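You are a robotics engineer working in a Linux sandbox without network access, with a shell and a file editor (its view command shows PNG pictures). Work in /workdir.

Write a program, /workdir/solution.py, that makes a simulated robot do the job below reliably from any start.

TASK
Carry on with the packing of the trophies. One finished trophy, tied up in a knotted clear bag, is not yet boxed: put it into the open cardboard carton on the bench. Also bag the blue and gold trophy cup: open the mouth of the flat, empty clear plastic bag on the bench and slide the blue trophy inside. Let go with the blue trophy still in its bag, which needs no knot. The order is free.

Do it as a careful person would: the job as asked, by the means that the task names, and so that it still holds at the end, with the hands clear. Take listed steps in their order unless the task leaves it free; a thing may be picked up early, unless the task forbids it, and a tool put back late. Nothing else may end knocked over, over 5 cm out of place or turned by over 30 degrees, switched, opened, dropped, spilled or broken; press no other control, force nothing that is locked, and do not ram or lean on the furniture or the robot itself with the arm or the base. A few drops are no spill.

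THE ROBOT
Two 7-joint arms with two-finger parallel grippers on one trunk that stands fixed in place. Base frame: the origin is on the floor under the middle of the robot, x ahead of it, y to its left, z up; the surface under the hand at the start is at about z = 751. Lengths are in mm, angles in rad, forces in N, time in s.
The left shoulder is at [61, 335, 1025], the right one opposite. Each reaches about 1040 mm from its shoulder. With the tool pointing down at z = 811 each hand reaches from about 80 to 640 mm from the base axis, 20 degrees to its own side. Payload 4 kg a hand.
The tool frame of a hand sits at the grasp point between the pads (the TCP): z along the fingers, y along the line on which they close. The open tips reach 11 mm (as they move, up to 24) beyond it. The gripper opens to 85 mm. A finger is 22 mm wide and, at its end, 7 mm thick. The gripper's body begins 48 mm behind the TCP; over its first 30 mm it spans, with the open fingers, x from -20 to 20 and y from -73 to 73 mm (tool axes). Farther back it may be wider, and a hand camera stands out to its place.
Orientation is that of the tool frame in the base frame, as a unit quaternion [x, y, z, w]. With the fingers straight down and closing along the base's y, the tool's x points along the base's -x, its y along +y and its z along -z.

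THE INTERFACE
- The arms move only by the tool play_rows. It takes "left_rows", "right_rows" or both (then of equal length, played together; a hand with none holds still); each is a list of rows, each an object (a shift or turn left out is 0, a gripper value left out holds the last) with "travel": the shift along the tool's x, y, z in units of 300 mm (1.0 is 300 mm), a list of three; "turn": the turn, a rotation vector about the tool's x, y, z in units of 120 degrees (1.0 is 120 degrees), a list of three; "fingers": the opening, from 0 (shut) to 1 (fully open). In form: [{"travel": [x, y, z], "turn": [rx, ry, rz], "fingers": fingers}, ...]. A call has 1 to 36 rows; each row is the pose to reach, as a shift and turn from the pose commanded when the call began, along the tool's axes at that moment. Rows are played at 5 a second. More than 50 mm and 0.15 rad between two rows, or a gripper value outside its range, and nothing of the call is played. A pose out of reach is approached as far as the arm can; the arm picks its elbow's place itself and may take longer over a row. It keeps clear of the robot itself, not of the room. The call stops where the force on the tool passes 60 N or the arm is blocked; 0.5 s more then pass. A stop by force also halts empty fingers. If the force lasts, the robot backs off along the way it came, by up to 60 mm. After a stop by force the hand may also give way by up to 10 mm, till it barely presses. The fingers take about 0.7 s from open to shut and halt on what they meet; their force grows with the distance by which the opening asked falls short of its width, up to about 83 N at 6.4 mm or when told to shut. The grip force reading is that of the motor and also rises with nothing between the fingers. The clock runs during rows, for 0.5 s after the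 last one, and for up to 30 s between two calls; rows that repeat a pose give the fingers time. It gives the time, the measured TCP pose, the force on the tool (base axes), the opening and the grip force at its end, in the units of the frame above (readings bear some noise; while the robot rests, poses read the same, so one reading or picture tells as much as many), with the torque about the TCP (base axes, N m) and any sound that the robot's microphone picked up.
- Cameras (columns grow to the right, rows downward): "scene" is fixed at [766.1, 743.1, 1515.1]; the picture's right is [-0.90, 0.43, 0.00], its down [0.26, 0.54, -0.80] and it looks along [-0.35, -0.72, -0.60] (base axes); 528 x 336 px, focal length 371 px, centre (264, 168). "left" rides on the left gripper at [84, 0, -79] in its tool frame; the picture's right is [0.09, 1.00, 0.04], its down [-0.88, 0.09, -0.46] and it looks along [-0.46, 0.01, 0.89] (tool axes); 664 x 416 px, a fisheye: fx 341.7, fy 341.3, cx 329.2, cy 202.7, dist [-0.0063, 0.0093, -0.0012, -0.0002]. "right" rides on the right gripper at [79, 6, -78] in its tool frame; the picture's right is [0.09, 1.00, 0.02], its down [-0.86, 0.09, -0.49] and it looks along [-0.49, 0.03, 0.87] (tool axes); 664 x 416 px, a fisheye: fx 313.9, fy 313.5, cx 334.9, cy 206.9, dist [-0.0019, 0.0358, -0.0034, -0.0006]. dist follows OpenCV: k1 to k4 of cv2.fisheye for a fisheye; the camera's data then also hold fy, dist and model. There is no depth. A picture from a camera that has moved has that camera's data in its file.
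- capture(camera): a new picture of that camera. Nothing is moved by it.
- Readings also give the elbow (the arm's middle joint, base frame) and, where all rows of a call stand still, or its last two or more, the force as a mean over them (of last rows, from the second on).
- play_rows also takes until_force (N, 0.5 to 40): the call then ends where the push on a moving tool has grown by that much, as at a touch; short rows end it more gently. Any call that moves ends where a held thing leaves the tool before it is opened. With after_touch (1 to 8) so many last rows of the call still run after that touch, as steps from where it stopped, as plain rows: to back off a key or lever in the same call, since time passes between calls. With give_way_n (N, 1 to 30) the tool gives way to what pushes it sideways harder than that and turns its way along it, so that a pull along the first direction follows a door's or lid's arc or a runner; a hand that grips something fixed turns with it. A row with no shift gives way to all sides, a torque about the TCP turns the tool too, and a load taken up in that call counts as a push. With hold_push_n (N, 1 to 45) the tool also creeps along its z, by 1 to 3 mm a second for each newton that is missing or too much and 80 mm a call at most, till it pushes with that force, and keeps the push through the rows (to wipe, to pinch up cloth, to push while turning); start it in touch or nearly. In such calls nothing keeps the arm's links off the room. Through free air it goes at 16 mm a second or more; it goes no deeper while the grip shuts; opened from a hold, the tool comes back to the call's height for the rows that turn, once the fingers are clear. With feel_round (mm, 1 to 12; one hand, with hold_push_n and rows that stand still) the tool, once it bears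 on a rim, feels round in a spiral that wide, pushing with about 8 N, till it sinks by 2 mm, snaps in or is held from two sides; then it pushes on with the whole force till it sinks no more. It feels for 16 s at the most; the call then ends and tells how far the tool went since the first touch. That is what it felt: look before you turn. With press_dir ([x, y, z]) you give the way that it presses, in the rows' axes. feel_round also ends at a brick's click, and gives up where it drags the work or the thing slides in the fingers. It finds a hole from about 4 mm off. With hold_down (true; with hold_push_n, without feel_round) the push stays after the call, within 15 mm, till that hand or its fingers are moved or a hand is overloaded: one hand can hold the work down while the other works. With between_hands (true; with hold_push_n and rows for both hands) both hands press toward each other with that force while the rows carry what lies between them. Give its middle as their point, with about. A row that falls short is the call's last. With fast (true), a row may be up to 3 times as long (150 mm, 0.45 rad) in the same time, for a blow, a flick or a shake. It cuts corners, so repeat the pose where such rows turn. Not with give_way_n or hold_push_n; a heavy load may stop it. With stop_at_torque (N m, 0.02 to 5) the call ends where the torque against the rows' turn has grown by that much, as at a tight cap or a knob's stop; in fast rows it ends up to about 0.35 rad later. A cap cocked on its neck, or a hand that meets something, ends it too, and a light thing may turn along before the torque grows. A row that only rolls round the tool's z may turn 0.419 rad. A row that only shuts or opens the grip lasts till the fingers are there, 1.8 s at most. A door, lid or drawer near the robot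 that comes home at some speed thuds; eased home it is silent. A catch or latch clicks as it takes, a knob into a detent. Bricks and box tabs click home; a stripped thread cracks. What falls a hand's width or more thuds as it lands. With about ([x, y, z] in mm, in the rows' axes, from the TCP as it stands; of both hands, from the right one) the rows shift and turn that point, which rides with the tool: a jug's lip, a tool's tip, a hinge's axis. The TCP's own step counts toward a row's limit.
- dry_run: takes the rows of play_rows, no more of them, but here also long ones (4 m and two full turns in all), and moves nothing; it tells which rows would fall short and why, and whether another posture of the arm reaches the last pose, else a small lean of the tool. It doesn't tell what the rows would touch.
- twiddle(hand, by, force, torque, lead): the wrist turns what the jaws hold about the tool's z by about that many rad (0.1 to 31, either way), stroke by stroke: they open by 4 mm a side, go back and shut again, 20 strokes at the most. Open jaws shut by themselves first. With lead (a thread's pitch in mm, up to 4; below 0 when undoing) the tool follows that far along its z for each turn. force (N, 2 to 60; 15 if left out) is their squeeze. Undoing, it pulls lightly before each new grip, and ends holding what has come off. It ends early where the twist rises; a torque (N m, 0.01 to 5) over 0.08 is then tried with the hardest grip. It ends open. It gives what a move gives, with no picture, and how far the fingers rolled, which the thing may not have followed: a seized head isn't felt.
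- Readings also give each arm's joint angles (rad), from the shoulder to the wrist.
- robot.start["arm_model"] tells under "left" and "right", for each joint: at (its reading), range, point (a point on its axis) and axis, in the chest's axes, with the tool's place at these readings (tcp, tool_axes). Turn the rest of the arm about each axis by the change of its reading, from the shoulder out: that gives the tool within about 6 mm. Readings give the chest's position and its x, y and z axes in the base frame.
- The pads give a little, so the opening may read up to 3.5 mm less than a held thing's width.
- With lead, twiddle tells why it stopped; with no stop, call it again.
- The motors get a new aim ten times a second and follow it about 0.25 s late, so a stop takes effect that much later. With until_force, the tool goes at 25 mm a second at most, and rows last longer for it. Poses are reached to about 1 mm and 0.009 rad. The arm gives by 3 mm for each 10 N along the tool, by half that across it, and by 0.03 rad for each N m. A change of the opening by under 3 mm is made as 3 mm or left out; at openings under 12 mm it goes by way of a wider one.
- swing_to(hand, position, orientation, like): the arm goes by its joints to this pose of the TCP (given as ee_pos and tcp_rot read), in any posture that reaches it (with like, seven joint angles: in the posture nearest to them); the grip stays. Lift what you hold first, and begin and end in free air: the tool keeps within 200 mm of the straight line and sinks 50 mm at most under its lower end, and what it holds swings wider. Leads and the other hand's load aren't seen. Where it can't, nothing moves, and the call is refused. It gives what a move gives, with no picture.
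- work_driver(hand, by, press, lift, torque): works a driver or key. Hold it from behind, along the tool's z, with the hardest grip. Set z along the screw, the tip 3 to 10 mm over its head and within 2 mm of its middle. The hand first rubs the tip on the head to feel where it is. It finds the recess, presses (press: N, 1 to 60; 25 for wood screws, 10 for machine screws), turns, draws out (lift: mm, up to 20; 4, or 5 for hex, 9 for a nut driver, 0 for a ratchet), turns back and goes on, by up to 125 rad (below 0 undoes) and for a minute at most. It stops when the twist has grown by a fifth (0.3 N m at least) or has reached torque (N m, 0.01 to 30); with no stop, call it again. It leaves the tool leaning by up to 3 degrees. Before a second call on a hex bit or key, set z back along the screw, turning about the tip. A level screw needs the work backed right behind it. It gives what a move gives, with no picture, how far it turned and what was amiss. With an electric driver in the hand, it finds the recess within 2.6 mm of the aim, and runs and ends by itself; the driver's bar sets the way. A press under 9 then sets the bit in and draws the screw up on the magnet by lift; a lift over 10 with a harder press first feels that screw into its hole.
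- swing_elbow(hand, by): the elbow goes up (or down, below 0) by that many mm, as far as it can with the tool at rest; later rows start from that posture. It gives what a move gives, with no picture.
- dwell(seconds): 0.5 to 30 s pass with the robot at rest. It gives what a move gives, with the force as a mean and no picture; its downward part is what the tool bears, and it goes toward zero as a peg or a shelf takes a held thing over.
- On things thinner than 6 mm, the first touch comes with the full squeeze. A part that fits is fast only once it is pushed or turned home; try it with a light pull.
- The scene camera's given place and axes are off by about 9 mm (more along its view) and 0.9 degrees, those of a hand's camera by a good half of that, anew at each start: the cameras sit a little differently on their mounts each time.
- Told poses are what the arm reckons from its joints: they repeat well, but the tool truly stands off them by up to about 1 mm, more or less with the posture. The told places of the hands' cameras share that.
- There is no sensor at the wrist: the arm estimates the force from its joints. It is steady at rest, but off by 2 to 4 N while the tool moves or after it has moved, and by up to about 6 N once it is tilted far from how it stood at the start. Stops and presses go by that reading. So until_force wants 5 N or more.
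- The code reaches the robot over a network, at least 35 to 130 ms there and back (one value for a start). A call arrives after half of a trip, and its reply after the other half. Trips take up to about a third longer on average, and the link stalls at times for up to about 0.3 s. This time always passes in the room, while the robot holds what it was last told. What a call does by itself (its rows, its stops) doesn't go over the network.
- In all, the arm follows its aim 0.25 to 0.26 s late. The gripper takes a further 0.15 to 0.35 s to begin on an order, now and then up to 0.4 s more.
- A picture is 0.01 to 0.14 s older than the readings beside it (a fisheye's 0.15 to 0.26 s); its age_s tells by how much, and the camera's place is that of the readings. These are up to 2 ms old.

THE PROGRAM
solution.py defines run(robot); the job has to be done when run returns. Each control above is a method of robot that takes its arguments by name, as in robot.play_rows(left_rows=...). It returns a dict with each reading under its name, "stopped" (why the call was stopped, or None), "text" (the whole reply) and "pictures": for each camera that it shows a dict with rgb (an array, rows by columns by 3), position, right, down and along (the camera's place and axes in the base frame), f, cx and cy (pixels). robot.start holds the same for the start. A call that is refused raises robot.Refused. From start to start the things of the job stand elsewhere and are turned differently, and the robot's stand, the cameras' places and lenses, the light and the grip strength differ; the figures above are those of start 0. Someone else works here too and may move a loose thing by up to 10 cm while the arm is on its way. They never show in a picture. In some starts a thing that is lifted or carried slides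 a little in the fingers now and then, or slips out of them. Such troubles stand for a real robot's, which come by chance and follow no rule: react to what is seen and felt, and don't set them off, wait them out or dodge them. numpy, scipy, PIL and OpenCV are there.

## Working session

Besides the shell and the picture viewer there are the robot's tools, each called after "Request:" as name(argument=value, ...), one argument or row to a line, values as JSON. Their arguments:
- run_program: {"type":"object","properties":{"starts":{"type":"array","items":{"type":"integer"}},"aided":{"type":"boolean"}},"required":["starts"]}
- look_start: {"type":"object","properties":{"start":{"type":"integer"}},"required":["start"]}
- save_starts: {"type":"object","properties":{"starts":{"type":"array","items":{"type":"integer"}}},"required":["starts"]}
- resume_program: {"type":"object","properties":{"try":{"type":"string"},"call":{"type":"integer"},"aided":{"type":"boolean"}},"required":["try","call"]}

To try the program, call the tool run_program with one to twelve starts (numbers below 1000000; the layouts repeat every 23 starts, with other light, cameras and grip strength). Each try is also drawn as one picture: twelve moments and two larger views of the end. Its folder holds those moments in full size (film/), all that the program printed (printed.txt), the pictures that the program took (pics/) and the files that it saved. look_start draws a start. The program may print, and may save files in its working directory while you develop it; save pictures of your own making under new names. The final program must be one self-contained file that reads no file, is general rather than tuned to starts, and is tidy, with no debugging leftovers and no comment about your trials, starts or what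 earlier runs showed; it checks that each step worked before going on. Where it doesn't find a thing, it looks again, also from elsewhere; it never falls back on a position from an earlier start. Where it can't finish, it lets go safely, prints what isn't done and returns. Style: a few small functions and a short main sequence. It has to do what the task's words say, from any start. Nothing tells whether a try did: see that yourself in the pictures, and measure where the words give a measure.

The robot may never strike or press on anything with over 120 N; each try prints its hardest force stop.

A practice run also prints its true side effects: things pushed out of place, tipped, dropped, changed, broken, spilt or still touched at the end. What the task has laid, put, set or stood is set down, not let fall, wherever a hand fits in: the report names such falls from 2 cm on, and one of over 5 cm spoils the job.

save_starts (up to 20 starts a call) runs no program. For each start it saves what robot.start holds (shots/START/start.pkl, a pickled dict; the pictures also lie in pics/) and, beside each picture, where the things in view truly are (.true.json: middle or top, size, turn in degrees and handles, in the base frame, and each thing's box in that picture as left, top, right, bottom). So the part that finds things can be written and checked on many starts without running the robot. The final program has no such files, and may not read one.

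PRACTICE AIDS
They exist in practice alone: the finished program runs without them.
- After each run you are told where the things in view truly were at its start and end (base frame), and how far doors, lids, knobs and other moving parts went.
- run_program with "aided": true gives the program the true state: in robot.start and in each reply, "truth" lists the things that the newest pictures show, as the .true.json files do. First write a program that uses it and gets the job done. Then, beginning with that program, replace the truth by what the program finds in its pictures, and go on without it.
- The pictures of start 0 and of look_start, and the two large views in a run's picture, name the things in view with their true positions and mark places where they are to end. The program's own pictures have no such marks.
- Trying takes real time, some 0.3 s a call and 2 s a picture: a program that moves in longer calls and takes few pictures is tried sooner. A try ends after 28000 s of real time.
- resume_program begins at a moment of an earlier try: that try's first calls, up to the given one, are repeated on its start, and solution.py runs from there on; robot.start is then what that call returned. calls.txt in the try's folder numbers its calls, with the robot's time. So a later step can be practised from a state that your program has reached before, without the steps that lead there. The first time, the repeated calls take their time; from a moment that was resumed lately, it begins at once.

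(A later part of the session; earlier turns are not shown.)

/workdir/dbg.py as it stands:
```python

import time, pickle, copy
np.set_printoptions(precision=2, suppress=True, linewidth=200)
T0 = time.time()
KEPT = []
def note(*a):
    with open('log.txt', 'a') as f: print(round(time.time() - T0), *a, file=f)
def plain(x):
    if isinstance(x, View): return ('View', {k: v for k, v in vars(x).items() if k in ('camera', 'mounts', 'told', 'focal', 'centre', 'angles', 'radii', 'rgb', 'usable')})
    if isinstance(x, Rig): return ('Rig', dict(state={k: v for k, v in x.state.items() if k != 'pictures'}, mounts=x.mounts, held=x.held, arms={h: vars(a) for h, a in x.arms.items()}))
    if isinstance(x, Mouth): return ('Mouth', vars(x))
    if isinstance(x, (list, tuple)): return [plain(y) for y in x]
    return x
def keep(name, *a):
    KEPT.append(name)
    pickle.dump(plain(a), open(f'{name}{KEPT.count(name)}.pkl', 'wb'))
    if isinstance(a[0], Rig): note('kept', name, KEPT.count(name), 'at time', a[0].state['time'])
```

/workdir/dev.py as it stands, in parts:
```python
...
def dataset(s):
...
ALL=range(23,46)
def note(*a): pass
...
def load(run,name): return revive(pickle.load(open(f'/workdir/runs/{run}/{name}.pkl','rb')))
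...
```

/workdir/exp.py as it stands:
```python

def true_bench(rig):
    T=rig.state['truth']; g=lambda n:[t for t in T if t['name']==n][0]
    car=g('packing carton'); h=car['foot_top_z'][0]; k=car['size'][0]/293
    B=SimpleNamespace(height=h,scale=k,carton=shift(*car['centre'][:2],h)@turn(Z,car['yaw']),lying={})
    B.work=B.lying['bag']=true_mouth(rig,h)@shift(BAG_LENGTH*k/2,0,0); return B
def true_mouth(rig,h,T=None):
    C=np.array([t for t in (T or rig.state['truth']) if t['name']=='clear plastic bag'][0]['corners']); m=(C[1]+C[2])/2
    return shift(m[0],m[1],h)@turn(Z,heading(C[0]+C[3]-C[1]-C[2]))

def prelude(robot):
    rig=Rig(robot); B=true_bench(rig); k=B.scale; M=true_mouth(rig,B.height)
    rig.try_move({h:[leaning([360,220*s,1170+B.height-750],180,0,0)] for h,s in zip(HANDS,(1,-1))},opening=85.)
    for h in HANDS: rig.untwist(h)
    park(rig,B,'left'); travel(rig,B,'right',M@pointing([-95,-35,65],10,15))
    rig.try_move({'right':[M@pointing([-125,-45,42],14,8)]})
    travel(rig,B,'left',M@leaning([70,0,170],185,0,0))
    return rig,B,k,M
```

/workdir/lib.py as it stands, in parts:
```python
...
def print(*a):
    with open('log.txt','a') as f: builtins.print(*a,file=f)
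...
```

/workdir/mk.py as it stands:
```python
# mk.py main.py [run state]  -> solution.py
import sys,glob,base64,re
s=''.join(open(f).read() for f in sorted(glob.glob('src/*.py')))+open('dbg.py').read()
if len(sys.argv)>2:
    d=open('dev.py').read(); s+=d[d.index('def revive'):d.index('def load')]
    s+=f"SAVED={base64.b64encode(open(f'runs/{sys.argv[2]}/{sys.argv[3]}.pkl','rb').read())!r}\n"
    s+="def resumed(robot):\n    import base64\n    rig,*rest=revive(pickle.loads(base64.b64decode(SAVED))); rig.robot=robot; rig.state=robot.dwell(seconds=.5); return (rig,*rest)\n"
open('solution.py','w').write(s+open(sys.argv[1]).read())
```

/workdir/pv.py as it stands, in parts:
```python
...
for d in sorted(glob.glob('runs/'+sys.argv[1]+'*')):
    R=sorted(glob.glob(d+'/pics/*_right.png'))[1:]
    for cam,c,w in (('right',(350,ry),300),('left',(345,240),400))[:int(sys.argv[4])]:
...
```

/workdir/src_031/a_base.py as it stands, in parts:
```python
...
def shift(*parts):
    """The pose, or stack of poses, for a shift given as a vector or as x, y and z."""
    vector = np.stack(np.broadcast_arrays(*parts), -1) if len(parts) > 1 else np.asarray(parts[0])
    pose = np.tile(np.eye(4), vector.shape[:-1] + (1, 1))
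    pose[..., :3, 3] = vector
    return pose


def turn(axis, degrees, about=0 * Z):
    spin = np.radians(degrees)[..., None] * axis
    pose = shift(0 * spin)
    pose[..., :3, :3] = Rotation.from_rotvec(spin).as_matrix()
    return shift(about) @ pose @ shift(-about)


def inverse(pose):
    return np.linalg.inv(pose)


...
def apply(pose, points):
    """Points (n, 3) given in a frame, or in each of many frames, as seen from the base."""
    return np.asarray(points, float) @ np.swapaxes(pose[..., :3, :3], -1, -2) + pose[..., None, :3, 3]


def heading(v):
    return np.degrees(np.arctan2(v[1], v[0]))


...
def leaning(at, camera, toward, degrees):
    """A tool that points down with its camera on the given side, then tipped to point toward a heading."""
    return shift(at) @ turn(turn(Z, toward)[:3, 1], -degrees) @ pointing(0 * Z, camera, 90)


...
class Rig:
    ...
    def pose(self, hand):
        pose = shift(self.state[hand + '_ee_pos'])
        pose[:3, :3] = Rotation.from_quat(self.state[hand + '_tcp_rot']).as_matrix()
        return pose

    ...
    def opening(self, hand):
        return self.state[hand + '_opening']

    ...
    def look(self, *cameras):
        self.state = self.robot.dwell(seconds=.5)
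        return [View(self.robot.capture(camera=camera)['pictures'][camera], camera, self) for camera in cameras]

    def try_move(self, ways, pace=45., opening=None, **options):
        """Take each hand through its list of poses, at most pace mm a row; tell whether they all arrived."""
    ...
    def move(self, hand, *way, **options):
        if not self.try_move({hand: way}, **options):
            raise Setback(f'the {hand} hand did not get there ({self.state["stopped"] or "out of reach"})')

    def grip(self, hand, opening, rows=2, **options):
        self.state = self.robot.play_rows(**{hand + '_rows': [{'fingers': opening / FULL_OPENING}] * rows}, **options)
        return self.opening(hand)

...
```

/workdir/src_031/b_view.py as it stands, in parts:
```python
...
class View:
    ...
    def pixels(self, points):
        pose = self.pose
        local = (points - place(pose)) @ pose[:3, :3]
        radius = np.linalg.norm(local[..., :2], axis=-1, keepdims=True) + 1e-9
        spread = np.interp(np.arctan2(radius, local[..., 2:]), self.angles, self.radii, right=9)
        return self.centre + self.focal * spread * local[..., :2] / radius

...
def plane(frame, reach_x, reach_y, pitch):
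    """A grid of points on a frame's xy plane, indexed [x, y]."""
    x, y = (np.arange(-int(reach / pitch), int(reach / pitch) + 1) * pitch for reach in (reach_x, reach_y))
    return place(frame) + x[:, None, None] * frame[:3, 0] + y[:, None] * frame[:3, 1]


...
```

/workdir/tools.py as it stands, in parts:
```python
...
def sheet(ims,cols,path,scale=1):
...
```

View /workdir/v/s.png

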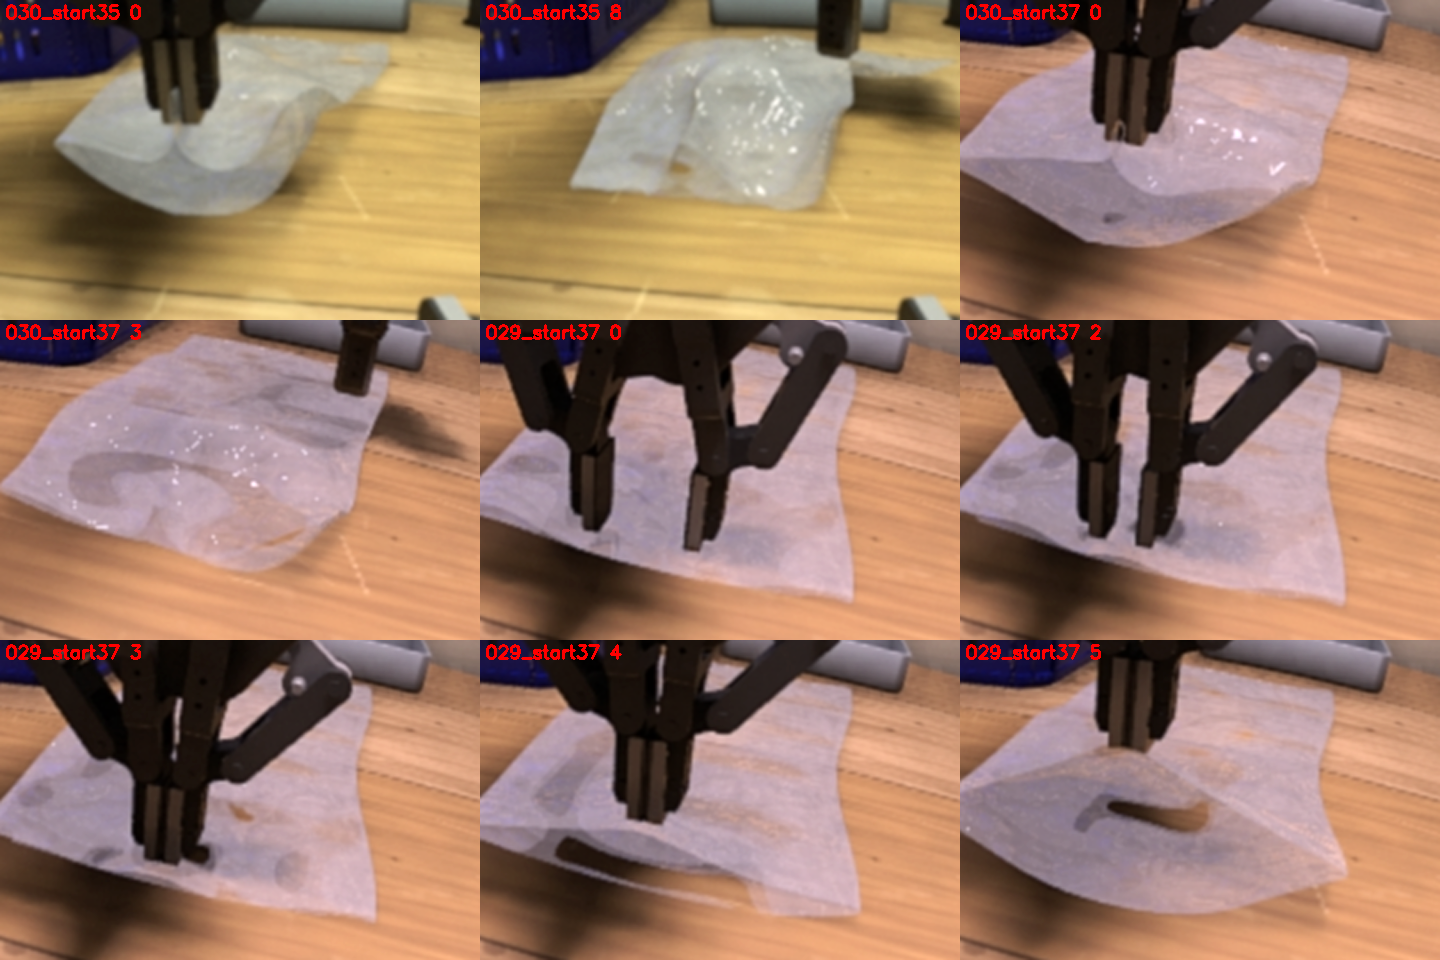

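```bash
cd /workdir && cat > e22m.py <<'E'

def run(robot):
    rig,B,k,M=prelude(robot)
    for d in (-2,12,26):
        out=[]
        for y in (0,-9,9,-18,18,-27,27):
            P=lambda h: M@leaning([d,y,h],182,0,0)
            rig.grip('left',14)
            rig.move('left',P(36),pace=40); rig.move('left',P(27))
            rig.grip('left',14,4,hold_push_n=8); z0=rig.pose('left')[2,3]-B.height
            o=rig.grip('left',0,2,hold_push_n=8)
            out.append((y,o,round(float(z0),1)))
            rig.grip('left',14); rig.try_move({'left':[P(36)]})
        T=[t for t in robot.capture(camera='right')['truth'] if t['name']=='clear plastic bag'][0]
        note(d,sorted(out),apply(inverse(M),T['corners']).round()[:,:2].tolist())
    note(T)
E
cat exp.py e22m.py > e22.py; python mk.py e22.py
```

```text
(no output)
```

Request:
run_program(
  starts=[35,37],
  aided=true,
)

```text
start 35: the program ran to its end; ended at 212 s after 162 calls; force stops 0; side effects: stock cup lies mostly off the cloth; picture: runs/033_start35/film.png
truly, at the start (base frame, mm): knotted trophy pack middle [312.0, 338.0, 764.0], turned 32.0 degrees; packing carton middle [789.0, -457.0, 810.0], turned 5.0 degrees; trophy cup middle [395.0, -156.0, 772.0], turned 97.0 degrees; clear plastic bag middle [638.0, 126.0, 743.0]
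truly, at the end (base frame, mm): knotted trophy pack middle [312.0, 338.0, 764.0], turned 32.0 degrees; packing carton middle [789.0, -457.0, 810.0], turned 5.0 degrees; trophy cup middle [395.0, -156.0, 772.0], turned 97.0 degrees; clear plastic bag middle [596.0, 145.0, 746.0]; trophy cup middle [515.0, 390.0, 772.0], turned -74.0 degrees; trophy cup middle [774.0, 312.0, 780.0], turned -155.0 degrees; shallow crate middle [765.0, 427.0, 791.0], turned 6.0 degrees; trophy cup middle [768.0, 427.0, 779.0], turned -3.0 degrees; weighing tray middle [901.0, 109.0, 760.0], turned 6.0 degrees; trophy lid middle [889.0, 324.0, 784.0], turned -155.0 degrees
truly, parts that move: packing carton left flap turns from 0 (shut) to 125 (open) degrees: 125 at the start, 125 to 125 on the way, 125 at the end

start 37: the program ran to its end; ended at 219 s after 162 calls; force stops 0; side effects: bag was pushed out of place; stock cup lies mostly off the cloth; picture: runs/033_start37/film.png
truly, at the start (base frame, mm): knotted trophy pack middle [333.0, 365.0, 881.0], turned 22.0 degrees; packing carton middle [903.0, -524.0, 934.0], turned -78.0 degrees; trophy cup middle [362.0, -211.0, 890.0], turned 92.0 degrees; clear plastic bag middle [664.0, 95.0, 857.0]
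truly, at the end (base frame, mm): knotted trophy pack middle [333.0, 365.0, 881.0], turned 22.0 degrees; packing carton middle [903.0, -524.0, 934.0], turned -78.0 degrees; trophy cup middle [362.0, -211.0, 890.0], turned 92.0 degrees; clear plastic bag middle [616.0, 44.0, 861.0]; trophy cup middle [543.0, 408.0, 890.0], turned -78.0 degrees; trophy cup middle [835.0, 300.0, 899.0], turned 163.0 degrees
```

```bash
cd /workdir && cat runs/033*/log.txt
```

```text
187 -2 [(-27, 0.0, 25.3), (-18, 0.0, 25.1), (-9, 0.0, 25.0), (0, 0.0, 25.0), (9, 0.0, 24.9), (18, 0.0, 24.9), (27, 0.0, 24.9)] [[3.0, 73.0], [-37.0, -46.0], [249.0, -146.0], [296.0, 3.0]]
372 12 [(-27, 0.8, 25.0), (-18, 0.0, 25.3), (-9, 0.0, 25.3), (0, 0.0, 25.2), (9, 0.0, 25.2), (18, 0.0, 25.1), (27, 0.0, 25.1)] [[-22.0, 87.0], [-30.0, -11.0], [258.0, -71.0], [278.0, 85.0]]
544 26 [(-27, 0.0, 25.1), (-18, 0.0, 25.2), (-9, 0.4, 25.0), (0, 0.0, 25.3), (9, 0.0, 25.1), (18, 0.0, 25.1), (27, 0.0, 25.0)] [[-28.0, 80.0], [-29.0, -12.0], [248.0, -70.0], [267.0, 85.0]]
544 {'name': 'clear plastic bag', 'centre': [596.0, 145.0, 746.0], 'corners': [[451.0, 181.0, 753.0], [460.0, 90.0, 770.0], [742.0, 64.0, 744.0], [743.0, 220.0, 744.0]], 'top_z': 772.0}
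222 -2 [(-27, 0.0, 24.4), (-18, 0.0, 24.4), (-9, 1.1, 24.4), (0, 0.0, 24.4), (9, 0.0, 24.4), (18, 0.0, 24.4), (27, 0.0, 24.5)] [[-12.0, 67.0], [-23.0, -86.0], [326.0, -112.0], [336.0, 68.0]]
404 12 [(-27, 1.7, 24.5), (-18, 0.0, 24.5), (-9, 0.0, 24.5), (0, 0.8, 24.5), (9, 0.0, 24.5), (18, 0.0, 24.4), (27, 0.0, 24.6)] [[-28.0, 27.0], [-59.0, -71.0], [270.0, -170.0], [305.0, 7.0]]
640 26 [(-27, 0.8, 24.5), (-18, 0.0, 24.4), (-9, 0.0, 24.3), (0, 0.3, 24.4), (9, 0.0, 24.5), (18, 0.0, 24.3), (27, 0.0, 24.4)] [[289.0, 47.0], [-24.0, -1.0], [-46.0, -90.0], [293.0, -133.0]]
640 {'name': 'clear plastic bag', 'centre': [616.0, 44.0, 861.0], 'corners': [[776.0, 143.0, 855.0], [466.0, 80.0, 861.0], [448.0, -10.0, 865.0], [789.0, -37.0, 858.0]], 'top_z': 890.0}
```

```bash
cd /workdir && python - <<'E'
from dev import *
from PIL import Image
ims=[]
(v,),m,B=load('032_start23','flat1')
def top(v,F,rx,ry,p):
    g=plane(F,rx,ry,p); px=np.float32(v.pixels(g)); return cv2.remap(v.rgb,px,None,cv2.INTER_CUBIC)
acc=[]
for s in ALL:
    rig,views,tr=dataset(s); C=tr['bag']; k=tr['k']; c=C.mean(0)
    d=C[np.argsort(C[:,0])]; F=shift(c)@turn(Z,heading(d[2]+d[3]-d[0]-d[1]))@np.diag([k,k,k,1])
    L=[x for x in views if x.camera=='left']
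    t=np.float32(top(L[4],F,185,110,.5)); acc.append(t/t[300:440,180:260].mean((0,1))*190)
    if s in(23,24,35,37): print(s,apply(inverse(F),C).round(1).tolist())
A=np.mean(acc,0)
ims=[np.clip((a-190)*2.2+170,0,255).astype(np.uint8) for a in (A,acc[0],acc[14])]
Image.fromarray(np.hstack(ims)).save('v/s.png')
E
```

```text
23 [[157.4, 80.3, 1.2], [-154.3, 80.3, -1.8], [-157.4, -80.3, -0.8], [154.3, -80.3, 1.2]]
24 [[157.9, 80.3, 0.4], [-154.5, 80.7, 0.4], [-157.9, -80.7, -1.3], [154.5, -80.3, 0.4]]
35 [[157.6, 80.0, 1.3], [-154.8, 80.5, -1.8], [-157.7, -80.5, -0.8], [154.9, -80.0, 1.3]]
37 [[158.0, 79.9, 1.1], [-154.0, 80.4, -1.6], [-158.1, -80.4, -0.7], [154.1, -79.9, 1.1]]
```

View /workdir/v/s.png

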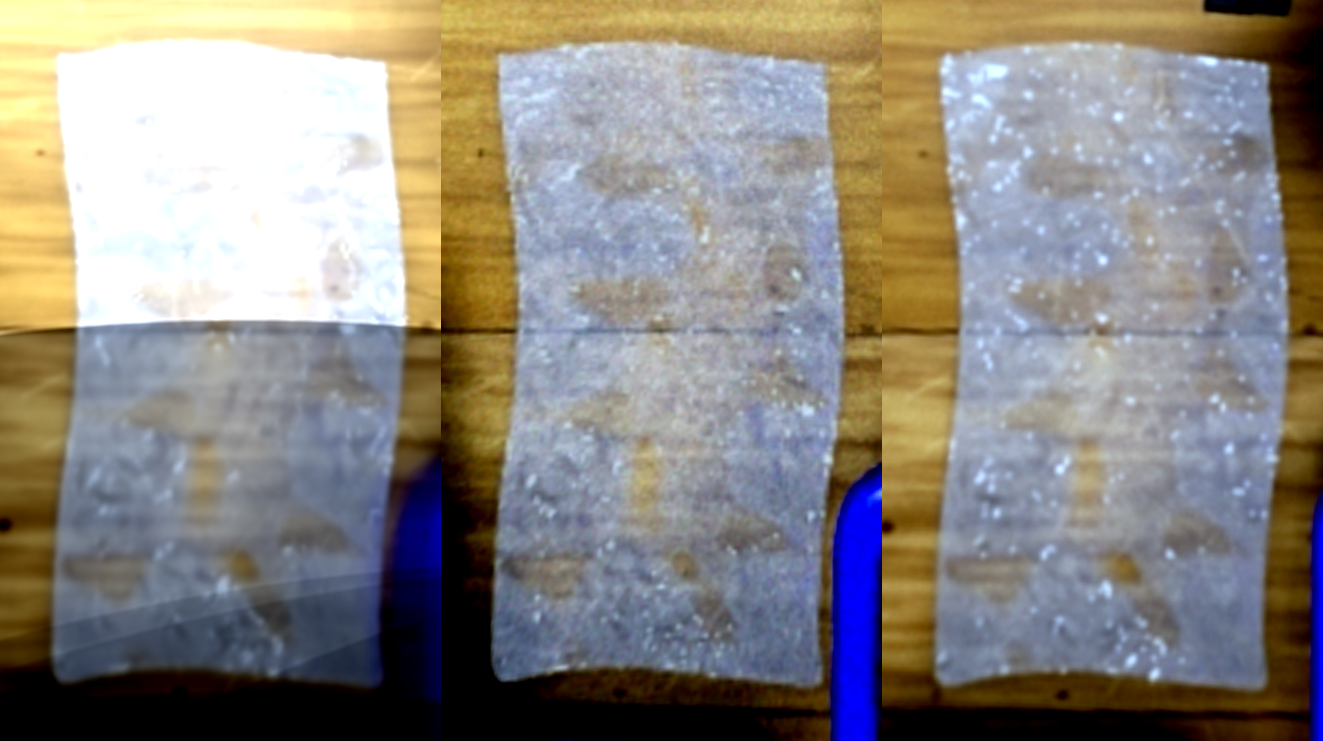

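```bash
cd /workdir && ls runs/025_start23/pics/*left.png | tail -8; for r in 016_start14 016_start20 017_start14 018_start14 019_start14 020_start14; do echo $r $(ls runs/$r/pics/*.png 2>/dev/null| xargs -n1 basename 2>/dev/null| tr '\n' ' ' | cut -c1-400); done; ls runs | head -30 | tr '\n' ' '; tail -8 runs/025_start23/log.txt | cut -c1-160
```

```text
runs/025_start23/pics/107_left.png
runs/025_start23/pics/116_left.png
runs/025_start23/pics/121_left.png
runs/025_start23/pics/125_left.png
runs/025_start23/pics/129_left.png
runs/025_start23/pics/134_left.png
runs/025_start23/pics/138_left.png
runs/025_start23/pics/142_left.png
016_start14 000_left.png 000_right.png 000_scene.png 019_left.png 022_left.png 023_right.png 026_left.png 027_right.png 030_left.png 031_right.png 033_left.png 034_right.png 037_left.png 038_right.png 040_left.png 041_right.png 043_left.png 044_right.png 047_left.png 048_right.png 050_left.png 051_right.png
016_start20 000_left.png 000_right.png 000_scene.png 019_left.png 023_left.png 024_right.png 026_left.png 027_right.png 030_left.png 031_right.png 033_left.png 034_right.png 036_left.png 037_right.png 040_left.png 041_right.png
017_start14 052_right.png 054_right.png 055_scene.png 058_right.png 059_left.png 061_right.png 062_left.png 063_scene.png 066_right.png 067_scene.png 069_left.png
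018_start14
019_start14
020_start14
003_start0 004_start0 005_start0 006_start0 007_start0 008_start0 009_start0 010_start20 011_start12 011_start14 011_start20 012_start14 013_start14 014_start14 015_start14 016_start14 016_start20 017_start14 019_start20 019_start6 020_start46 020_start47 021_start23 021_start24 021_start25 021_start26 021_start27 021_start28 021_start29 021_start30 391 lifted 1.6 None
427 in hand [10.01  5.09 -3.95  1.64 -9.91] 0.4135001703161293 foot moves [[-27.34  -1.16   2.  ]]
427 kept state 2 at time 198.2
440 feed -1.0 True None [(1.6, array([-0.6, -0.5,  0.1])), (4.9, array([-5.1, -0.2,  0.1]))]
458 feed 45.0 True None [(1.6, array([-0.6,  1.5,  0. ])), (4.9, array([-5.2, -0.9, -0.1]))]
475 feed 91.0 True None [(1.6, array([-0.4,  1.6, -1.1])), (4.9, array([-6.1,  0.4,  0.6]))]
496 feed 138.0 True None [(1.6, array([ 9.2, -1.5, -5.2])), (4.9, array([-15.5,   2.1,   4.3]))]
529 feed 184.0 False None [(1.6, array([ 23.7,  -2.9, -10.1])), (5.2, array([-30.9,   3.8,   9.7]))]
```

```bash
cd /workdir && python - <<'E'
from tools import *
import glob
ims=[]
for r,ps in (('016_start14',(22,26,30,33)),('016_start20',(23,26,30,33)),('025_start23',(121,125,129,134))):
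    for p in ps:
        im=np.array(Image.open(f'runs/{r}/pics/{p:03d}_left.png').convert('RGB')); im=im[50:350,170:530].copy(); cv2.putText(im,f'{r} {p}',(5,18),0,.6,(255,0,0),2); ims.append(im)
sheet(ims,4,'v/s.png',1)
E
```

```text
(no output)
```

View /workdir/v/s.png

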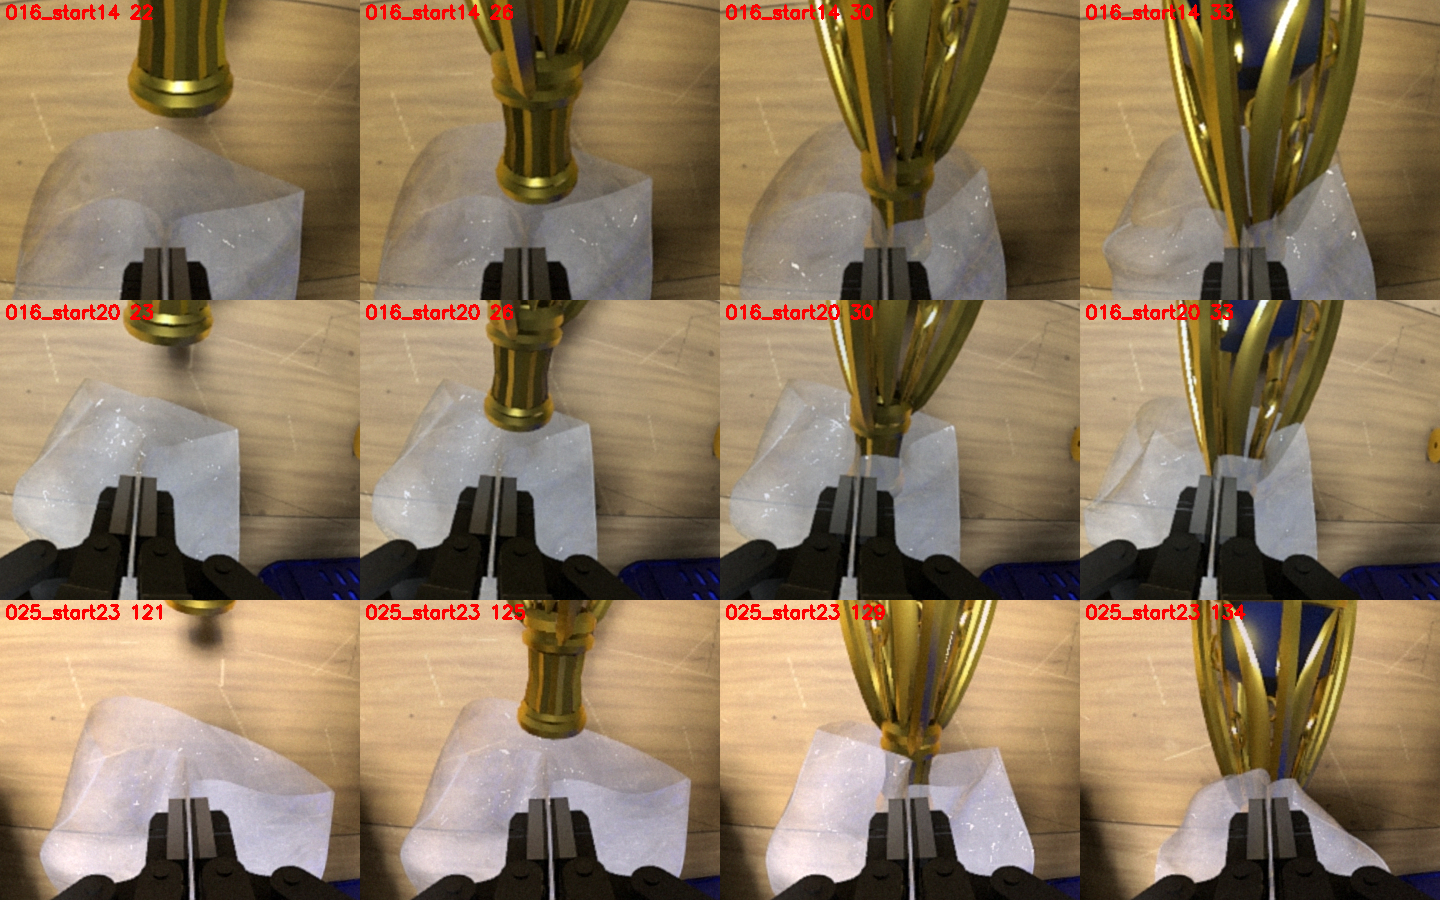

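```bash
cd /workdir && python - <<'E'
from dev import *
T={s:[round(float(x)) for x in dataset(s)[2]['carton'][:2]] for s in ALL}
open('exp.py','a').write(f"\nCARTONS={T}\ndef layout(robot):\n    c=[t for t in robot.start['truth'] if t['name']=='packing carton'][0]['centre']\n    return min(CARTONS,key=lambda s:np.hypot(*np.subtract(CARTONS[s],c[:2])))\n")
E
cat > e23m.py <<'E'

def run(robot):
    rig,B,k,M=prelude(robot)
    for d,y,ops,f in VARIANTS[layout(robot)]:
        P=lambda h,x=0: M@leaning([d*k+x,y*k,h],182,0,0)
        rig.grip('left',ops[0])
        rig.move('left',P(50),pace=30); rig.move('left',P(27))
        rig.grip('left',ops[0],4,hold_push_n=f); z0=rig.pose('left')[2,3]-B.height
        for o in ops[1:]: rig.grip('left',o,2,hold_push_n=f)
        o1=rig.opening('left')
        rig.try_move({'left':[P(69,5)]},pace=12); o2=rig.opening('left')
        note(layout(robot),round(k,2),d,y,ops,f,'->',o1,o2,'z',round(z0,1))
        if o2>.3:
            rig.look('right')
            for h,x in ((94,15),(119,25)): rig.try_move({'left':[P(h,x)]},pace=12); rig.look('right')
            rig.look('left'); return
E
cat > var.py <<'E'
V=[(-2,0,(26,14,0),8),(-2,0,(40,26,14,0),8),(-9,0,(32,18,0),8),(6,0,(32,18,0),8),(20,0,(24,14,0),8),(20,0,(16,0),15)]
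VARIANTS={s:(V+V)[i//2:i//2+4] for i,s in enumerate((23,24,32,25,35,26,36,29,40,31,43,34))}
E
cat exp.py e23m.py var.py > e23.py; python mk.py e23.py
cat > pw.py <<'E'
# pw.py RUN : watcher crops per start
import sys,glob,os
from tools import *
ims=[]
for d in sorted(glob.glob('runs/'+sys.argv[1]+'*')):
    R=sorted(glob.glob(d+'/pics/*_right.png'))[1:]
    if not R: continue
    t=' '.join(open(d+'/log.txt').read().strip().split('\n')[-1].split()[1:-3]).replace(', ',',')
    for j,f in enumerate(R[:3]):
        im=np.array(Image.open(f).convert('RGB')); im=cv2.resize(cv2.getRectSubPix(im,(250,200),(350,135-12*j)),(240,192),interpolation=cv2.INTER_CUBIC)
        ims.append(np.clip(im*(235/np.percentile(im,99)),0,255).astype(np.uint8))
    row=np.hstack(ims[-3:]); del ims[-3:]; cv2.putText(row,t,(5,185),0,.55,(255,0,0),2); ims.append(row)
sheet(ims,2,'v/s.png',1)
E
```

```text
(no output)
```

Request:
run_program(
  starts=[23,24,32,25,35,26,36,29,40,31,43,34],
  aided=true,
)

```text
start 23: the program ran to its end; ended at 67 s after 40 calls; force stops 0; side effects: bag is still touched; stock cup lies mostly off the cloth; picture: runs/034_start23/film.png
truly, at the start (base frame, mm): knotted trophy pack middle [364.0, 293.0, 775.0], turned -1.0 degrees; packing carton middle [704.0, -302.0, 822.0], turned -83.0 degrees; trophy cup middle [398.0, -217.0, 783.0], turned 86.0 degrees; clear plastic bag middle [660.0, 24.0, 753.0]; packing carton near flap middle [512.0, -327.0, 944.0], turned to 140.3 degrees (shut 0.0, open 140.0); packing carton left flap middle [680.0, -119.0, 953.0], turned to 125.1 degrees (shut 0.0, open 125.0); trophy cup middle [585.0, 314.0, 783.0], turned -104.0 degrees; trophy lid middle [626.0, -193.0, 794.0], turned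 -68.0 degrees; bagged trophy middle [640.0, -308.0, 788.0]; trophy cup middle [641.0, -311.0, 790.0], turned -68.0 degrees; packing carton right flap middle [724.0, -462.0, 963.0], turned to 104.0 degrees (shut 0.0, open 110.0)
truly, at the end (base frame, mm): knotted trophy pack middle [364.0, 293.0, 775.0], turned -1.0 degrees; packing carton middle [704.0, -302.0, 822.0], turned -83.0 degrees; trophy cup middle [398.0, -217.0, 783.0], turned 86.0 degrees; clear plastic bag middle [630.0, 34.0, 789.0]; packing carton left flap middle [680.0, -119.0, 953.0], turned to 125.1 degrees (shut 0.0, open 125.0); trophy cup middle [585.0, 314.0, 783.0], turned -104.0 degrees; bagged trophy middle [640.0, -308.0, 788.0]; trophy cup middle [833.0, 188.0, 792.0], turned 157.0 degrees; packing carton near flap middle [512.0, -327.0, 944.0], turned to 140.3 degrees (shut 0.0, open 140.0); trophy cup middle [641.0, -311.0, 790.0], turned -68.0 degrees; bagged trophy middle [767.0, -292.0, 788.0]; trophy cup middle [768.0, -294.0, 790.0], turned -78.0 degrees; weighing tray middle [922.0, -42.0, 771.0], turned -4.0 degrees; shallow crate middle [845.0, 305.0, 803.0], turned -4.0 degrees; trophy cup middle [847.0, 304.0, 791.0], turned -14.0 degrees
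truly, parts that move: packing carton near flap turns from 0 (shut) to 140 (open) degrees: 140.3 at the start, 140.3 to 140.3 on the way, 140.3 at the end; packing carton left flap turns from 0 (shut) to 125 (open) degrees: 125.1 at the start, 125.1 to 125.1 on the way, 125.1 at the end; packing carton right flap turns from 0 (shut) to 110 (open) degrees: 104 at the start, 104 to 104 on the way, 104 at the end

start 24: the program ran to its end; ended at 61 s after 37 calls; force stops 0; side effects: bag is still touched; stock cup lies mostly off the cloth; picture: runs/034_start24/film.png
truly, at the start (base frame, mm): knotted trophy pack middle [386.0, 374.0, 891.0], turned 9.0 degrees; packing carton middle [770.0, -505.0, 945.0], turned -13.0 degrees; trophy cup middle [406.0, -204.0, 901.0], turned 90.0 degrees; clear plastic bag middle [725.0, 93.0, 867.0]; packing carton left flap middle [566.0, -457.0, 1093.0], turned to 125.1 degrees (shut 0.0, open 125.0)
truly, at the end (base frame, mm): knotted trophy pack middle [386.0, 374.0, 891.0], turned 9.0 degrees; packing carton middle [770.0, -505.0, 945.0], turned -13.0 degrees; trophy cup middle [406.0, -204.0, 901.0], turned 90.0 degrees; clear plastic bag middle [698.0, 76.0, 888.0]; trophy cup middle [614.0, 414.0, 901.0], turned -99.0 degrees; trophy cup middle [906.0, 293.0, 910.0], turned 161.0 degrees
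truly, parts that move: packing carton left flap turns from 0 (shut) to 125 (open) degrees: 125.1 at the start, 125.1 to 125.1 on the way, 125.1 at the end

start 32: the program ran to its end; ended at 48 s after 32 calls; force stops 0; side effects: bag is still touched; stock cup lies mostly off the cloth; picture: runs/034_start32/film.png
truly, at the start (base frame, mm): knotted trophy pack middle [384.0, 313.0, 773.0], turned -1.0 degrees; packing carton middle [686.0, -466.0, 820.0], turned 133.0 degrees; trophy cup middle [405.0, -194.0, 781.0], turned 108.0 degrees; clear plastic bag middle [653.0, 60.0, 751.0]; packing carton right flap middle [577.0, -349.0, 960.0], turned to 104.0 degrees (shut 0.0, open 110.0); packing carton rear flap middle [580.0, -566.0, 965.0], turned to 96.0 degrees (shut 0.0, open 110.0)
truly, at the end (base frame, mm): knotted trophy pack middle [384.0, 313.0, 773.0], turned -1.0 degrees; packing carton middle [686.0, -466.0, 820.0], turned 133.0 degrees; trophy cup middle [405.0, -194.0, 781.0], turned 108.0 degrees; clear plastic bag middle [643.0, 60.0, 787.0]; trophy cup middle [563.0, 343.0, 781.0], turned -82.0 degrees; trophy cup middle [815.0, 231.0, 789.0], turned 160.0 degrees; weighing tray middle [916.0, 8.0, 767.0], turned -1.0 degrees; shallow crate middle [821.0, 347.0, 801.0], turned -1.0 degrees; packing carton right flap middle [577.0, -349.0, 960.0], turned to 104.0 degrees (shut 0.0, open 110.0); trophy cup middle [823.0, 347.0, 789.0], turned -11.0 degrees
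truly, parts that move: packing carton right flap turns from 0 (shut) to 110 (open) degrees: 104 at the start, 104 to 104 on the way, 104 at the end; packing carton rear flap turns from 0 (shut) to 110 (open) degrees: 96 at the start, 96 to 96 on the way, 96 at the end

start 25: the program ran to its end; ended at 52 s after 31 calls; force stops 0; side effects: bag is still touched; stock cup lies mostly off the cloth; picture: runs/034_start25/film.png
truly, at the start (base frame, mm): knotted trophy pack middle [374.0, 357.0, 882.0], turned 19.0 degrees; packing carton middle [749.0, -303.0, 936.0], turned -8.0 degrees; trophy cup middle [407.0, -204.0, 892.0], turned 72.0 degrees; clear plastic bag middle [714.0, 97.0, 858.0]; packing carton left flap middle [543.0, -273.0, 1082.0], turned to 125.1 degrees (shut 0.0, open 125.0); packing carton rear flap middle [773.0, -140.0, 1101.0], turned to 96.0 degrees (shut 0.0, open 110.0)
truly, at the end (base frame, mm): knotted trophy pack middle [374.0, 357.0, 882.0], turned 19.0 degrees; packing carton middle [749.0, -303.0, 936.0], turned -8.0 degrees; trophy cup middle [407.0, -204.0, 892.0], turned 72.0 degrees; clear plastic bag middle [697.0, 87.0, 877.0]; packing carton rear flap middle [773.0, -140.0, 1101.0], turned to 96.0 degrees (shut 0.0, open 110.0); trophy cup middle [597.0, 412.0, 892.0], turned -79.0 degrees; packing carton left flap middle [543.0, -273.0, 1082.0], turned to 125.1 degrees (shut 0.0, open 125.0); trophy cup middle [888.0, 297.0, 901.0], turned -160.0 degrees
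truly, parts that move: packing carton left flap turns from 0 (shut) to 125 (open) degrees: 125.1 at the start, 125.1 to 125.1 on the way, 125.1 at the end; packing carton rear flap turns from 0 (shut) to 110 (open) degrees: 96 at the start, 96 to 96 on the way, 96 at the end

start 35: the program ran to its end; ended at 63 s after 36 calls; force stops 0; side effects: bag is still touched; stock cup lies mostly off the cloth; picture: runs/034_start35/film.png
truly, at the start (base frame, mm): knotted trophy pack middle [312.0, 338.0, 764.0], turned 32.0 degrees; packing carton middle [789.0, -457.0, 810.0], turned 5.0 degrees; trophy cup middle [395.0, -156.0, 772.0], turned 97.0 degrees; clear plastic bag middle [638.0, 126.0, 743.0]
truly, at the end (base frame, mm): knotted trophy pack middle [312.0, 338.0, 764.0], turned 32.0 degrees; packing carton middle [789.0, -457.0, 810.0], turned 5.0 degrees; trophy cup middle [395.0, -156.0, 772.0], turned 97.0 degrees; clear plastic bag middle [606.0, 132.0, 781.0]; trophy cup middle [515.0, 390.0, 772.0], turned -74.0 degrees; trophy cup middle [774.0, 312.0, 780.0], turned -155.0 degrees; weighing tray middle [901.0, 109.0, 760.0], turned 6.0 degrees; shallow crate middle [765.0, 427.0, 791.0], turned 6.0 degrees; trophy cup middle [768.0, 427.0, 779.0], turned -3.0 degrees; trophy lid middle [889.0, 324.0, 784.0], turned -155.0 degrees
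truly, parts that move: packing carton left flap turns from 0 (shut) to 125 (open) degrees: 125 at the start, 125 to 125 on the way, 125 at the end

start 26: the program ran to its end; ended at 66 s after 36 calls; force stops 0; side effects: bag is still touched; stock cup lies mostly off the cloth; picture: runs/034_start26/film.png
truly, at the start (base frame, mm): knotted trophy pack middle [405.0, 348.0, 875.0], turned -3.0 degrees; packing carton middle [713.0, -434.0, 928.0], turned 91.0 degrees; trophy cup middle [382.0, -222.0, 884.0], turned 67.0 degrees; clear plastic bag middle [712.0, 46.0, 851.0]; packing carton rear flap middle [550.0, -437.0, 1091.0], turned to 96.0 degrees (shut 0.0, open 110.0); packing carton right flap middle [710.0, -254.0, 1085.0], turned to 104.0 degrees (shut 0.0, open 110.0)
truly, at the end (base frame, mm): knotted trophy pack middle [405.0, 348.0, 875.0], turned -3.0 degrees; packing carton middle [713.0, -434.0, 928.0], turned 91.0 degrees; trophy cup middle [382.0, -222.0, 884.0], turned 67.0 degrees; clear plastic bag middle [694.0, 45.0, 886.0]; trophy cup middle [627.0, 369.0, 884.0], turned -85.0 degrees; packing carton right flap middle [710.0, -254.0, 1085.0], turned to 104.0 degrees (shut 0.0, open 110.0); trophy cup middle [903.0, 230.0, 893.0], turned 157.0 degrees
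truly, parts that move: packing carton rear flap turns from 0 (shut) to 110 (open) degrees: 96 at the start, 96 to 96 on the way, 96 at the end; packing carton right flap turns from 0 (shut) to 110 (open) degrees: 104 at the start, 104 to 104 on the way, 104 at the end

start 36: the program ran to its end; ended at 69 s after 40 calls; force stops 0; side effects: bag is still touched; stock cup lies mostly off the cloth; picture: runs/034_start36/film.png
truly, at the start (base frame, mm): knotted trophy pack middle [342.0, 280.0, 773.0], turned 28.0 degrees; packing carton middle [751.0, -451.0, 820.0], turned -132.0 degrees; trophy cup middle [367.0, -220.0, 782.0], turned 71.0 degrees; clear plastic bag middle [640.0, 39.0, 752.0]; packing carton near flap middle [608.0, -324.0, 940.0], turned to 140.3 degrees (shut 0.0, open 140.0); trophy cup middle [543.0, 317.0, 782.0], turned -80.0 degrees
truly, at the end (base frame, mm): knotted trophy pack middle [342.0, 280.0, 773.0], turned 28.0 degrees; packing carton middle [751.0, -451.0, 820.0], turned -132.0 degrees; trophy cup middle [367.0, -220.0, 782.0], turned 71.0 degrees; clear plastic bag middle [613.0, 17.0, 773.0]; trophy cup middle [543.0, 317.0, 782.0], turned -80.0 degrees; trophy cup middle [796.0, 211.0, 790.0], turned -161.0 degrees; packing carton near flap middle [608.0, -324.0, 940.0], turned to 140.3 degrees (shut 0.0, open 140.0); weighing tray middle [903.0, -5.0, 767.0], turned 0.0 degrees; shallow crate middle [798.0, 328.0, 801.0], turned 0.0 degrees; trophy cup middle [801.0, 328.0, 789.0], turned -9.0 degrees; trophy lid middle [913.0, 212.0, 794.0], turned -161.0 degrees; trophy base middle [900.0, -173.0, 772.0], turned -58.0 degrees
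truly, parts that move: packing carton near flap turns from 0 (shut) to 140 (open) degrees: 140.3 at the start, 140.3 to 140.3 on the way, 140.3 at the end

start 29: the program ran to its end; ended at 53 s after 33 calls; force stops 0; side effects: bag is still touched; stock cup lies mostly off the cloth; picture: runs/034_start29/film.png
truly, at the start (base frame, mm): knotted trophy pack middle [393.0, 397.0, 855.0], turned 5.0 degrees; packing carton middle [859.0, -574.0, 907.0], turned -41.0 degrees; trophy cup middle [400.0, -184.0, 864.0], turned 89.0 degrees; clear plastic bag middle [714.0, 103.0, 831.0]
truly, at the end (base frame, mm): knotted trophy pack middle [393.0, 397.0, 855.0], turned 5.0 degrees; packing carton middle [859.0, -574.0, 907.0], turned -41.0 degrees; trophy cup middle [400.0, -184.0, 864.0], turned 89.0 degrees; clear plastic bag middle [704.0, 97.0, 850.0]; trophy cup middle [610.0, 418.0, 864.0], turned -81.0 degrees; trophy cup middle [893.0, 294.0, 873.0], turned -162.0 degrees

start 40: the program ran to its end; ended at 80 s after 46 calls; force stops 0; side effects: bag is still touched; stock cup lies mostly off the cloth; picture: runs/034_start40/film.png
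truly, at the start (base frame, mm): knotted trophy pack middle [375.0, 248.0, 772.0], turned 3.0 degrees; packing carton middle [712.0, -567.0, 819.0], turned -31.0 degrees; trophy cup middle [350.0, -264.0, 780.0], turned 86.0 degrees; clear plastic bag middle [647.0, -24.0, 751.0]; packing carton left flap middle [554.0, -473.0, 949.0], turned to 125.1 degrees (shut 0.0, open 125.0); trophy cup middle [571.0, 265.0, 780.0], turned -84.0 degrees
truly, at the end (base frame, mm): knotted trophy pack middle [375.0, 248.0, 772.0], turned 3.0 degrees; packing carton middle [712.0, -567.0, 819.0], turned -31.0 degrees; trophy cup middle [350.0, -264.0, 780.0], turned 86.0 degrees; clear plastic bag middle [627.0, -30.0, 774.0]; trophy cup middle [571.0, 265.0, 780.0], turned -84.0 degrees; trophy cup middle [818.0, 141.0, 789.0], turned 157.0 degrees; weighing tray middle [905.0, -78.0, 768.0], turned -4.0 degrees; shallow crate middle [829.0, 257.0, 800.0], turned -4.0 degrees; trophy cup middle [832.0, 256.0, 788.0], turned -13.0 degrees
truly, parts that move: packing carton left flap turns from 0 (shut) to 125 (open) degrees: 125.1 at the start, 125.1 to 125.1 on the way, 125.1 at the end

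start 31: the program ran to its end; ended at 67 s after 42 calls; force stops 0; side effects: bag is still touched; stock cup lies mostly off the cloth; picture: runs/034_start31/film.png
truly, at the start (base frame, mm): knotted trophy pack middle [377.0, 340.0, 874.0], turned 19.0 degrees; packing carton middle [744.0, -274.0, 927.0], turned -174.0 degrees; trophy cup middle [420.0, -230.0, 884.0], turned 92.0 degrees; clear plastic bag middle [724.0, 78.0, 850.0]; packing carton right flap middle [563.0, -293.0, 1087.0], turned to 104.0 degrees (shut 0.0, open 110.0); packing carton near flap middle [721.0, -57.0, 1065.0], turned to 140.0 degrees (shut 0.0, open 140.0)
truly, at the end (base frame, mm): knotted trophy pack middle [377.0, 340.0, 874.0], turned 19.0 degrees; packing carton middle [744.0, -274.0, 927.0], turned -174.0 degrees; trophy cup middle [420.0, -230.0, 884.0], turned 92.0 degrees; clear plastic bag middle [709.0, 69.0, 876.0]; packing carton near flap middle [721.0, -57.0, 1065.0], turned to 140.0 degrees (shut 0.0, open 140.0); trophy cup middle [603.0, 393.0, 884.0], turned -78.0 degrees; packing carton right flap middle [563.0, -293.0, 1087.0], turned to 104.0 degrees (shut 0.0, open 110.0); trophy cup middle [897.0, 284.0, 893.0], turned 163.0 degrees
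truly, parts that move: packing carton right flap turns from 0 (shut) to 110 (open) degrees: 104 at the start, 104 to 104 on the way, 104 at the end; packing carton near flap turns from 0 (shut) to 140 (open) degrees: 140 at the start, 140 to 140 on the way, 140 at the end

start 43: the program ran to its end; ended at 64 s after 39 calls; force stops 0; side effects: bag is still touched; stock cup lies mostly off the cloth; picture: runs/034_start43/film.png
truly, at the start (base frame, mm): knotted trophy pack middle [310.0, 323.0, 778.0], turned 19.0 degrees; packing carton middle [787.0, -498.0, 826.0], turned -180.0 degrees; trophy cup middle [380.0, -179.0, 787.0], turned 96.0 degrees; clear plastic bag middle [633.0, 113.0, 757.0]; packing carton right flap middle [624.0, -498.0, 968.0], turned to 104.0 degrees (shut 0.0, open 110.0); packing carton near flap middle [786.0, -302.0, 949.0], turned to 140.2 degrees (shut 0.0, open 140.0)
truly, at the end (base frame, mm): knotted trophy pack middle [310.0, 323.0, 778.0], turned 19.0 degrees; packing carton middle [787.0, -498.0, 826.0], turned -180.0 degrees; trophy cup middle [380.0, -179.0, 787.0], turned 96.0 degrees; clear plastic bag middle [610.0, 111.0, 778.0]; trophy cup middle [506.0, 386.0, 787.0], turned -74.0 degrees; trophy cup middle [774.0, 307.0, 795.0], turned 167.0 degrees; weighing tray middle [905.0, 95.0, 773.0], turned 6.0 degrees; shallow crate middle [765.0, 424.0, 807.0], turned 6.0 degrees; trophy cup middle [768.0, 424.0, 795.0], turned -3.0 degrees
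truly, parts that move: packing carton right flap turns from 0 (shut) to 110 (open) degrees: 104 at the start, 104 to 104 on the way, 104 at the end; packing carton near flap turns from 0 (shut) to 140 (open) degrees: 140.2 at the start, 140.2 to 140.2 on the way, 140.2 at the end

start 34: the program ran to its end; ended at 63 s after 35 calls; force stops 0; side effects: bag is still touched; stock cup lies mostly off the cloth; picture: runs/034_start34/film.png
truly, at the start (base frame, mm): knotted trophy pack middle [339.0, 346.0, 844.0], turned 6.0 degrees; packing carton middle [738.0, -484.0, 896.0], turned 83.0 degrees; trophy cup middle [370.0, -187.0, 853.0], turned 72.0 degrees; clear plastic bag middle [669.0, 106.0, 821.0]; packing carton rear flap middle [578.0, -465.0, 1057.0], turned to 96.0 degrees (shut 0.0, open 110.0)
truly, at the end (base frame, mm): knotted trophy pack middle [339.0, 346.0, 844.0], turned 6.0 degrees; packing carton middle [738.0, -484.0, 896.0], turned 83.0 degrees; trophy cup middle [370.0, -187.0, 853.0], turned 72.0 degrees; clear plastic bag middle [659.0, 81.0, 842.0]; trophy cup middle [554.0, 414.0, 853.0], turned -98.0 degrees; trophy cup middle [839.0, 304.0, 862.0], turned 162.0 degrees
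truly, parts that move: packing carton rear flap turns from 0 (shut) to 110 (open) degrees: 96 at the start, 96 to 96 on the way, 96 at the end; packing carton right flap turns from 0 (shut) to 110 (open) degrees: 104 at the start, 104 to 104 on the way, 104 at the end
```

```bash
cd /workdir && cat runs/034*/log.txt | cut -d' ' -f2-; python pw.py 034
```

```text
23 1.0 -2 0 (26, 14, 0) 8 -> 0.0 0.0 z 25.2
23 1.0 -2 0 (40, 26, 14, 0) 8 -> 1.6 1.6 z 24.0
24 1.13 -2 0 (26, 14, 0) 8 -> 0.0 0.0 z 24.5
24 1.13 -2 0 (40, 26, 14, 0) 8 -> 1.5 1.5 z 23.1
25 1.12 -2 0 (40, 26, 14, 0) 8 -> 0.8 0.8 z 23.5
26 1.11 -9 0 (32, 18, 0) 8 -> 1.5 0.0 z 24.2
26 1.11 6 0 (32, 18, 0) 8 -> 1.5 1.5 z 24.3
29 1.11 6 0 (32, 18, 0) 8 -> 0.8 0.8 z 24.2
31 1.13 20 0 (24, 14, 0) 8 -> 0.0 0.0 z 25.6
31 1.13 20 0 (16, 0) 15 -> 0.0 0.0 z 25.8
31 1.13 -2 0 (26, 14, 0) 8 -> 1.1 1.1 z 25.1
32 0.99 -2 0 (40, 26, 14, 0) 8 -> 1.5 1.5 z 24.0
34 1.1 20 0 (16, 0) 15 -> 0.0 0.0 z 25.7
34 1.1 -2 0 (26, 14, 0) 8 -> 1.6 1.6 z 25.3
35 0.97 -9 0 (32, 18, 0) 8 -> 0.0 0.0 z 24.0
35 0.97 6 0 (32, 18, 0) 8 -> 1.6 1.6 z 24.4
36 0.98 6 0 (32, 18, 0) 8 -> 0.0 0.0 z 24.2
36 0.98 20 0 (24, 14, 0) 8 -> 1.1 1.1 z 25.2
40 1.0 20 0 (24, 14, 0) 8 -> 0.0 0.0 z 24.6
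40 1.0 20 0 (16, 0) 15 -> 0.0 0.0 z 24.7
40 1.0 -2 0 (26, 14, 0) 8 -> 1.6 1.6 z 24.5
43 1.01 20 0 (16, 0) 15 -> 0.0 0.0 z 25.4
43 1.01 -2 0 (26, 14, 0) 8 -> 1.5 1.5 z 25.1
```

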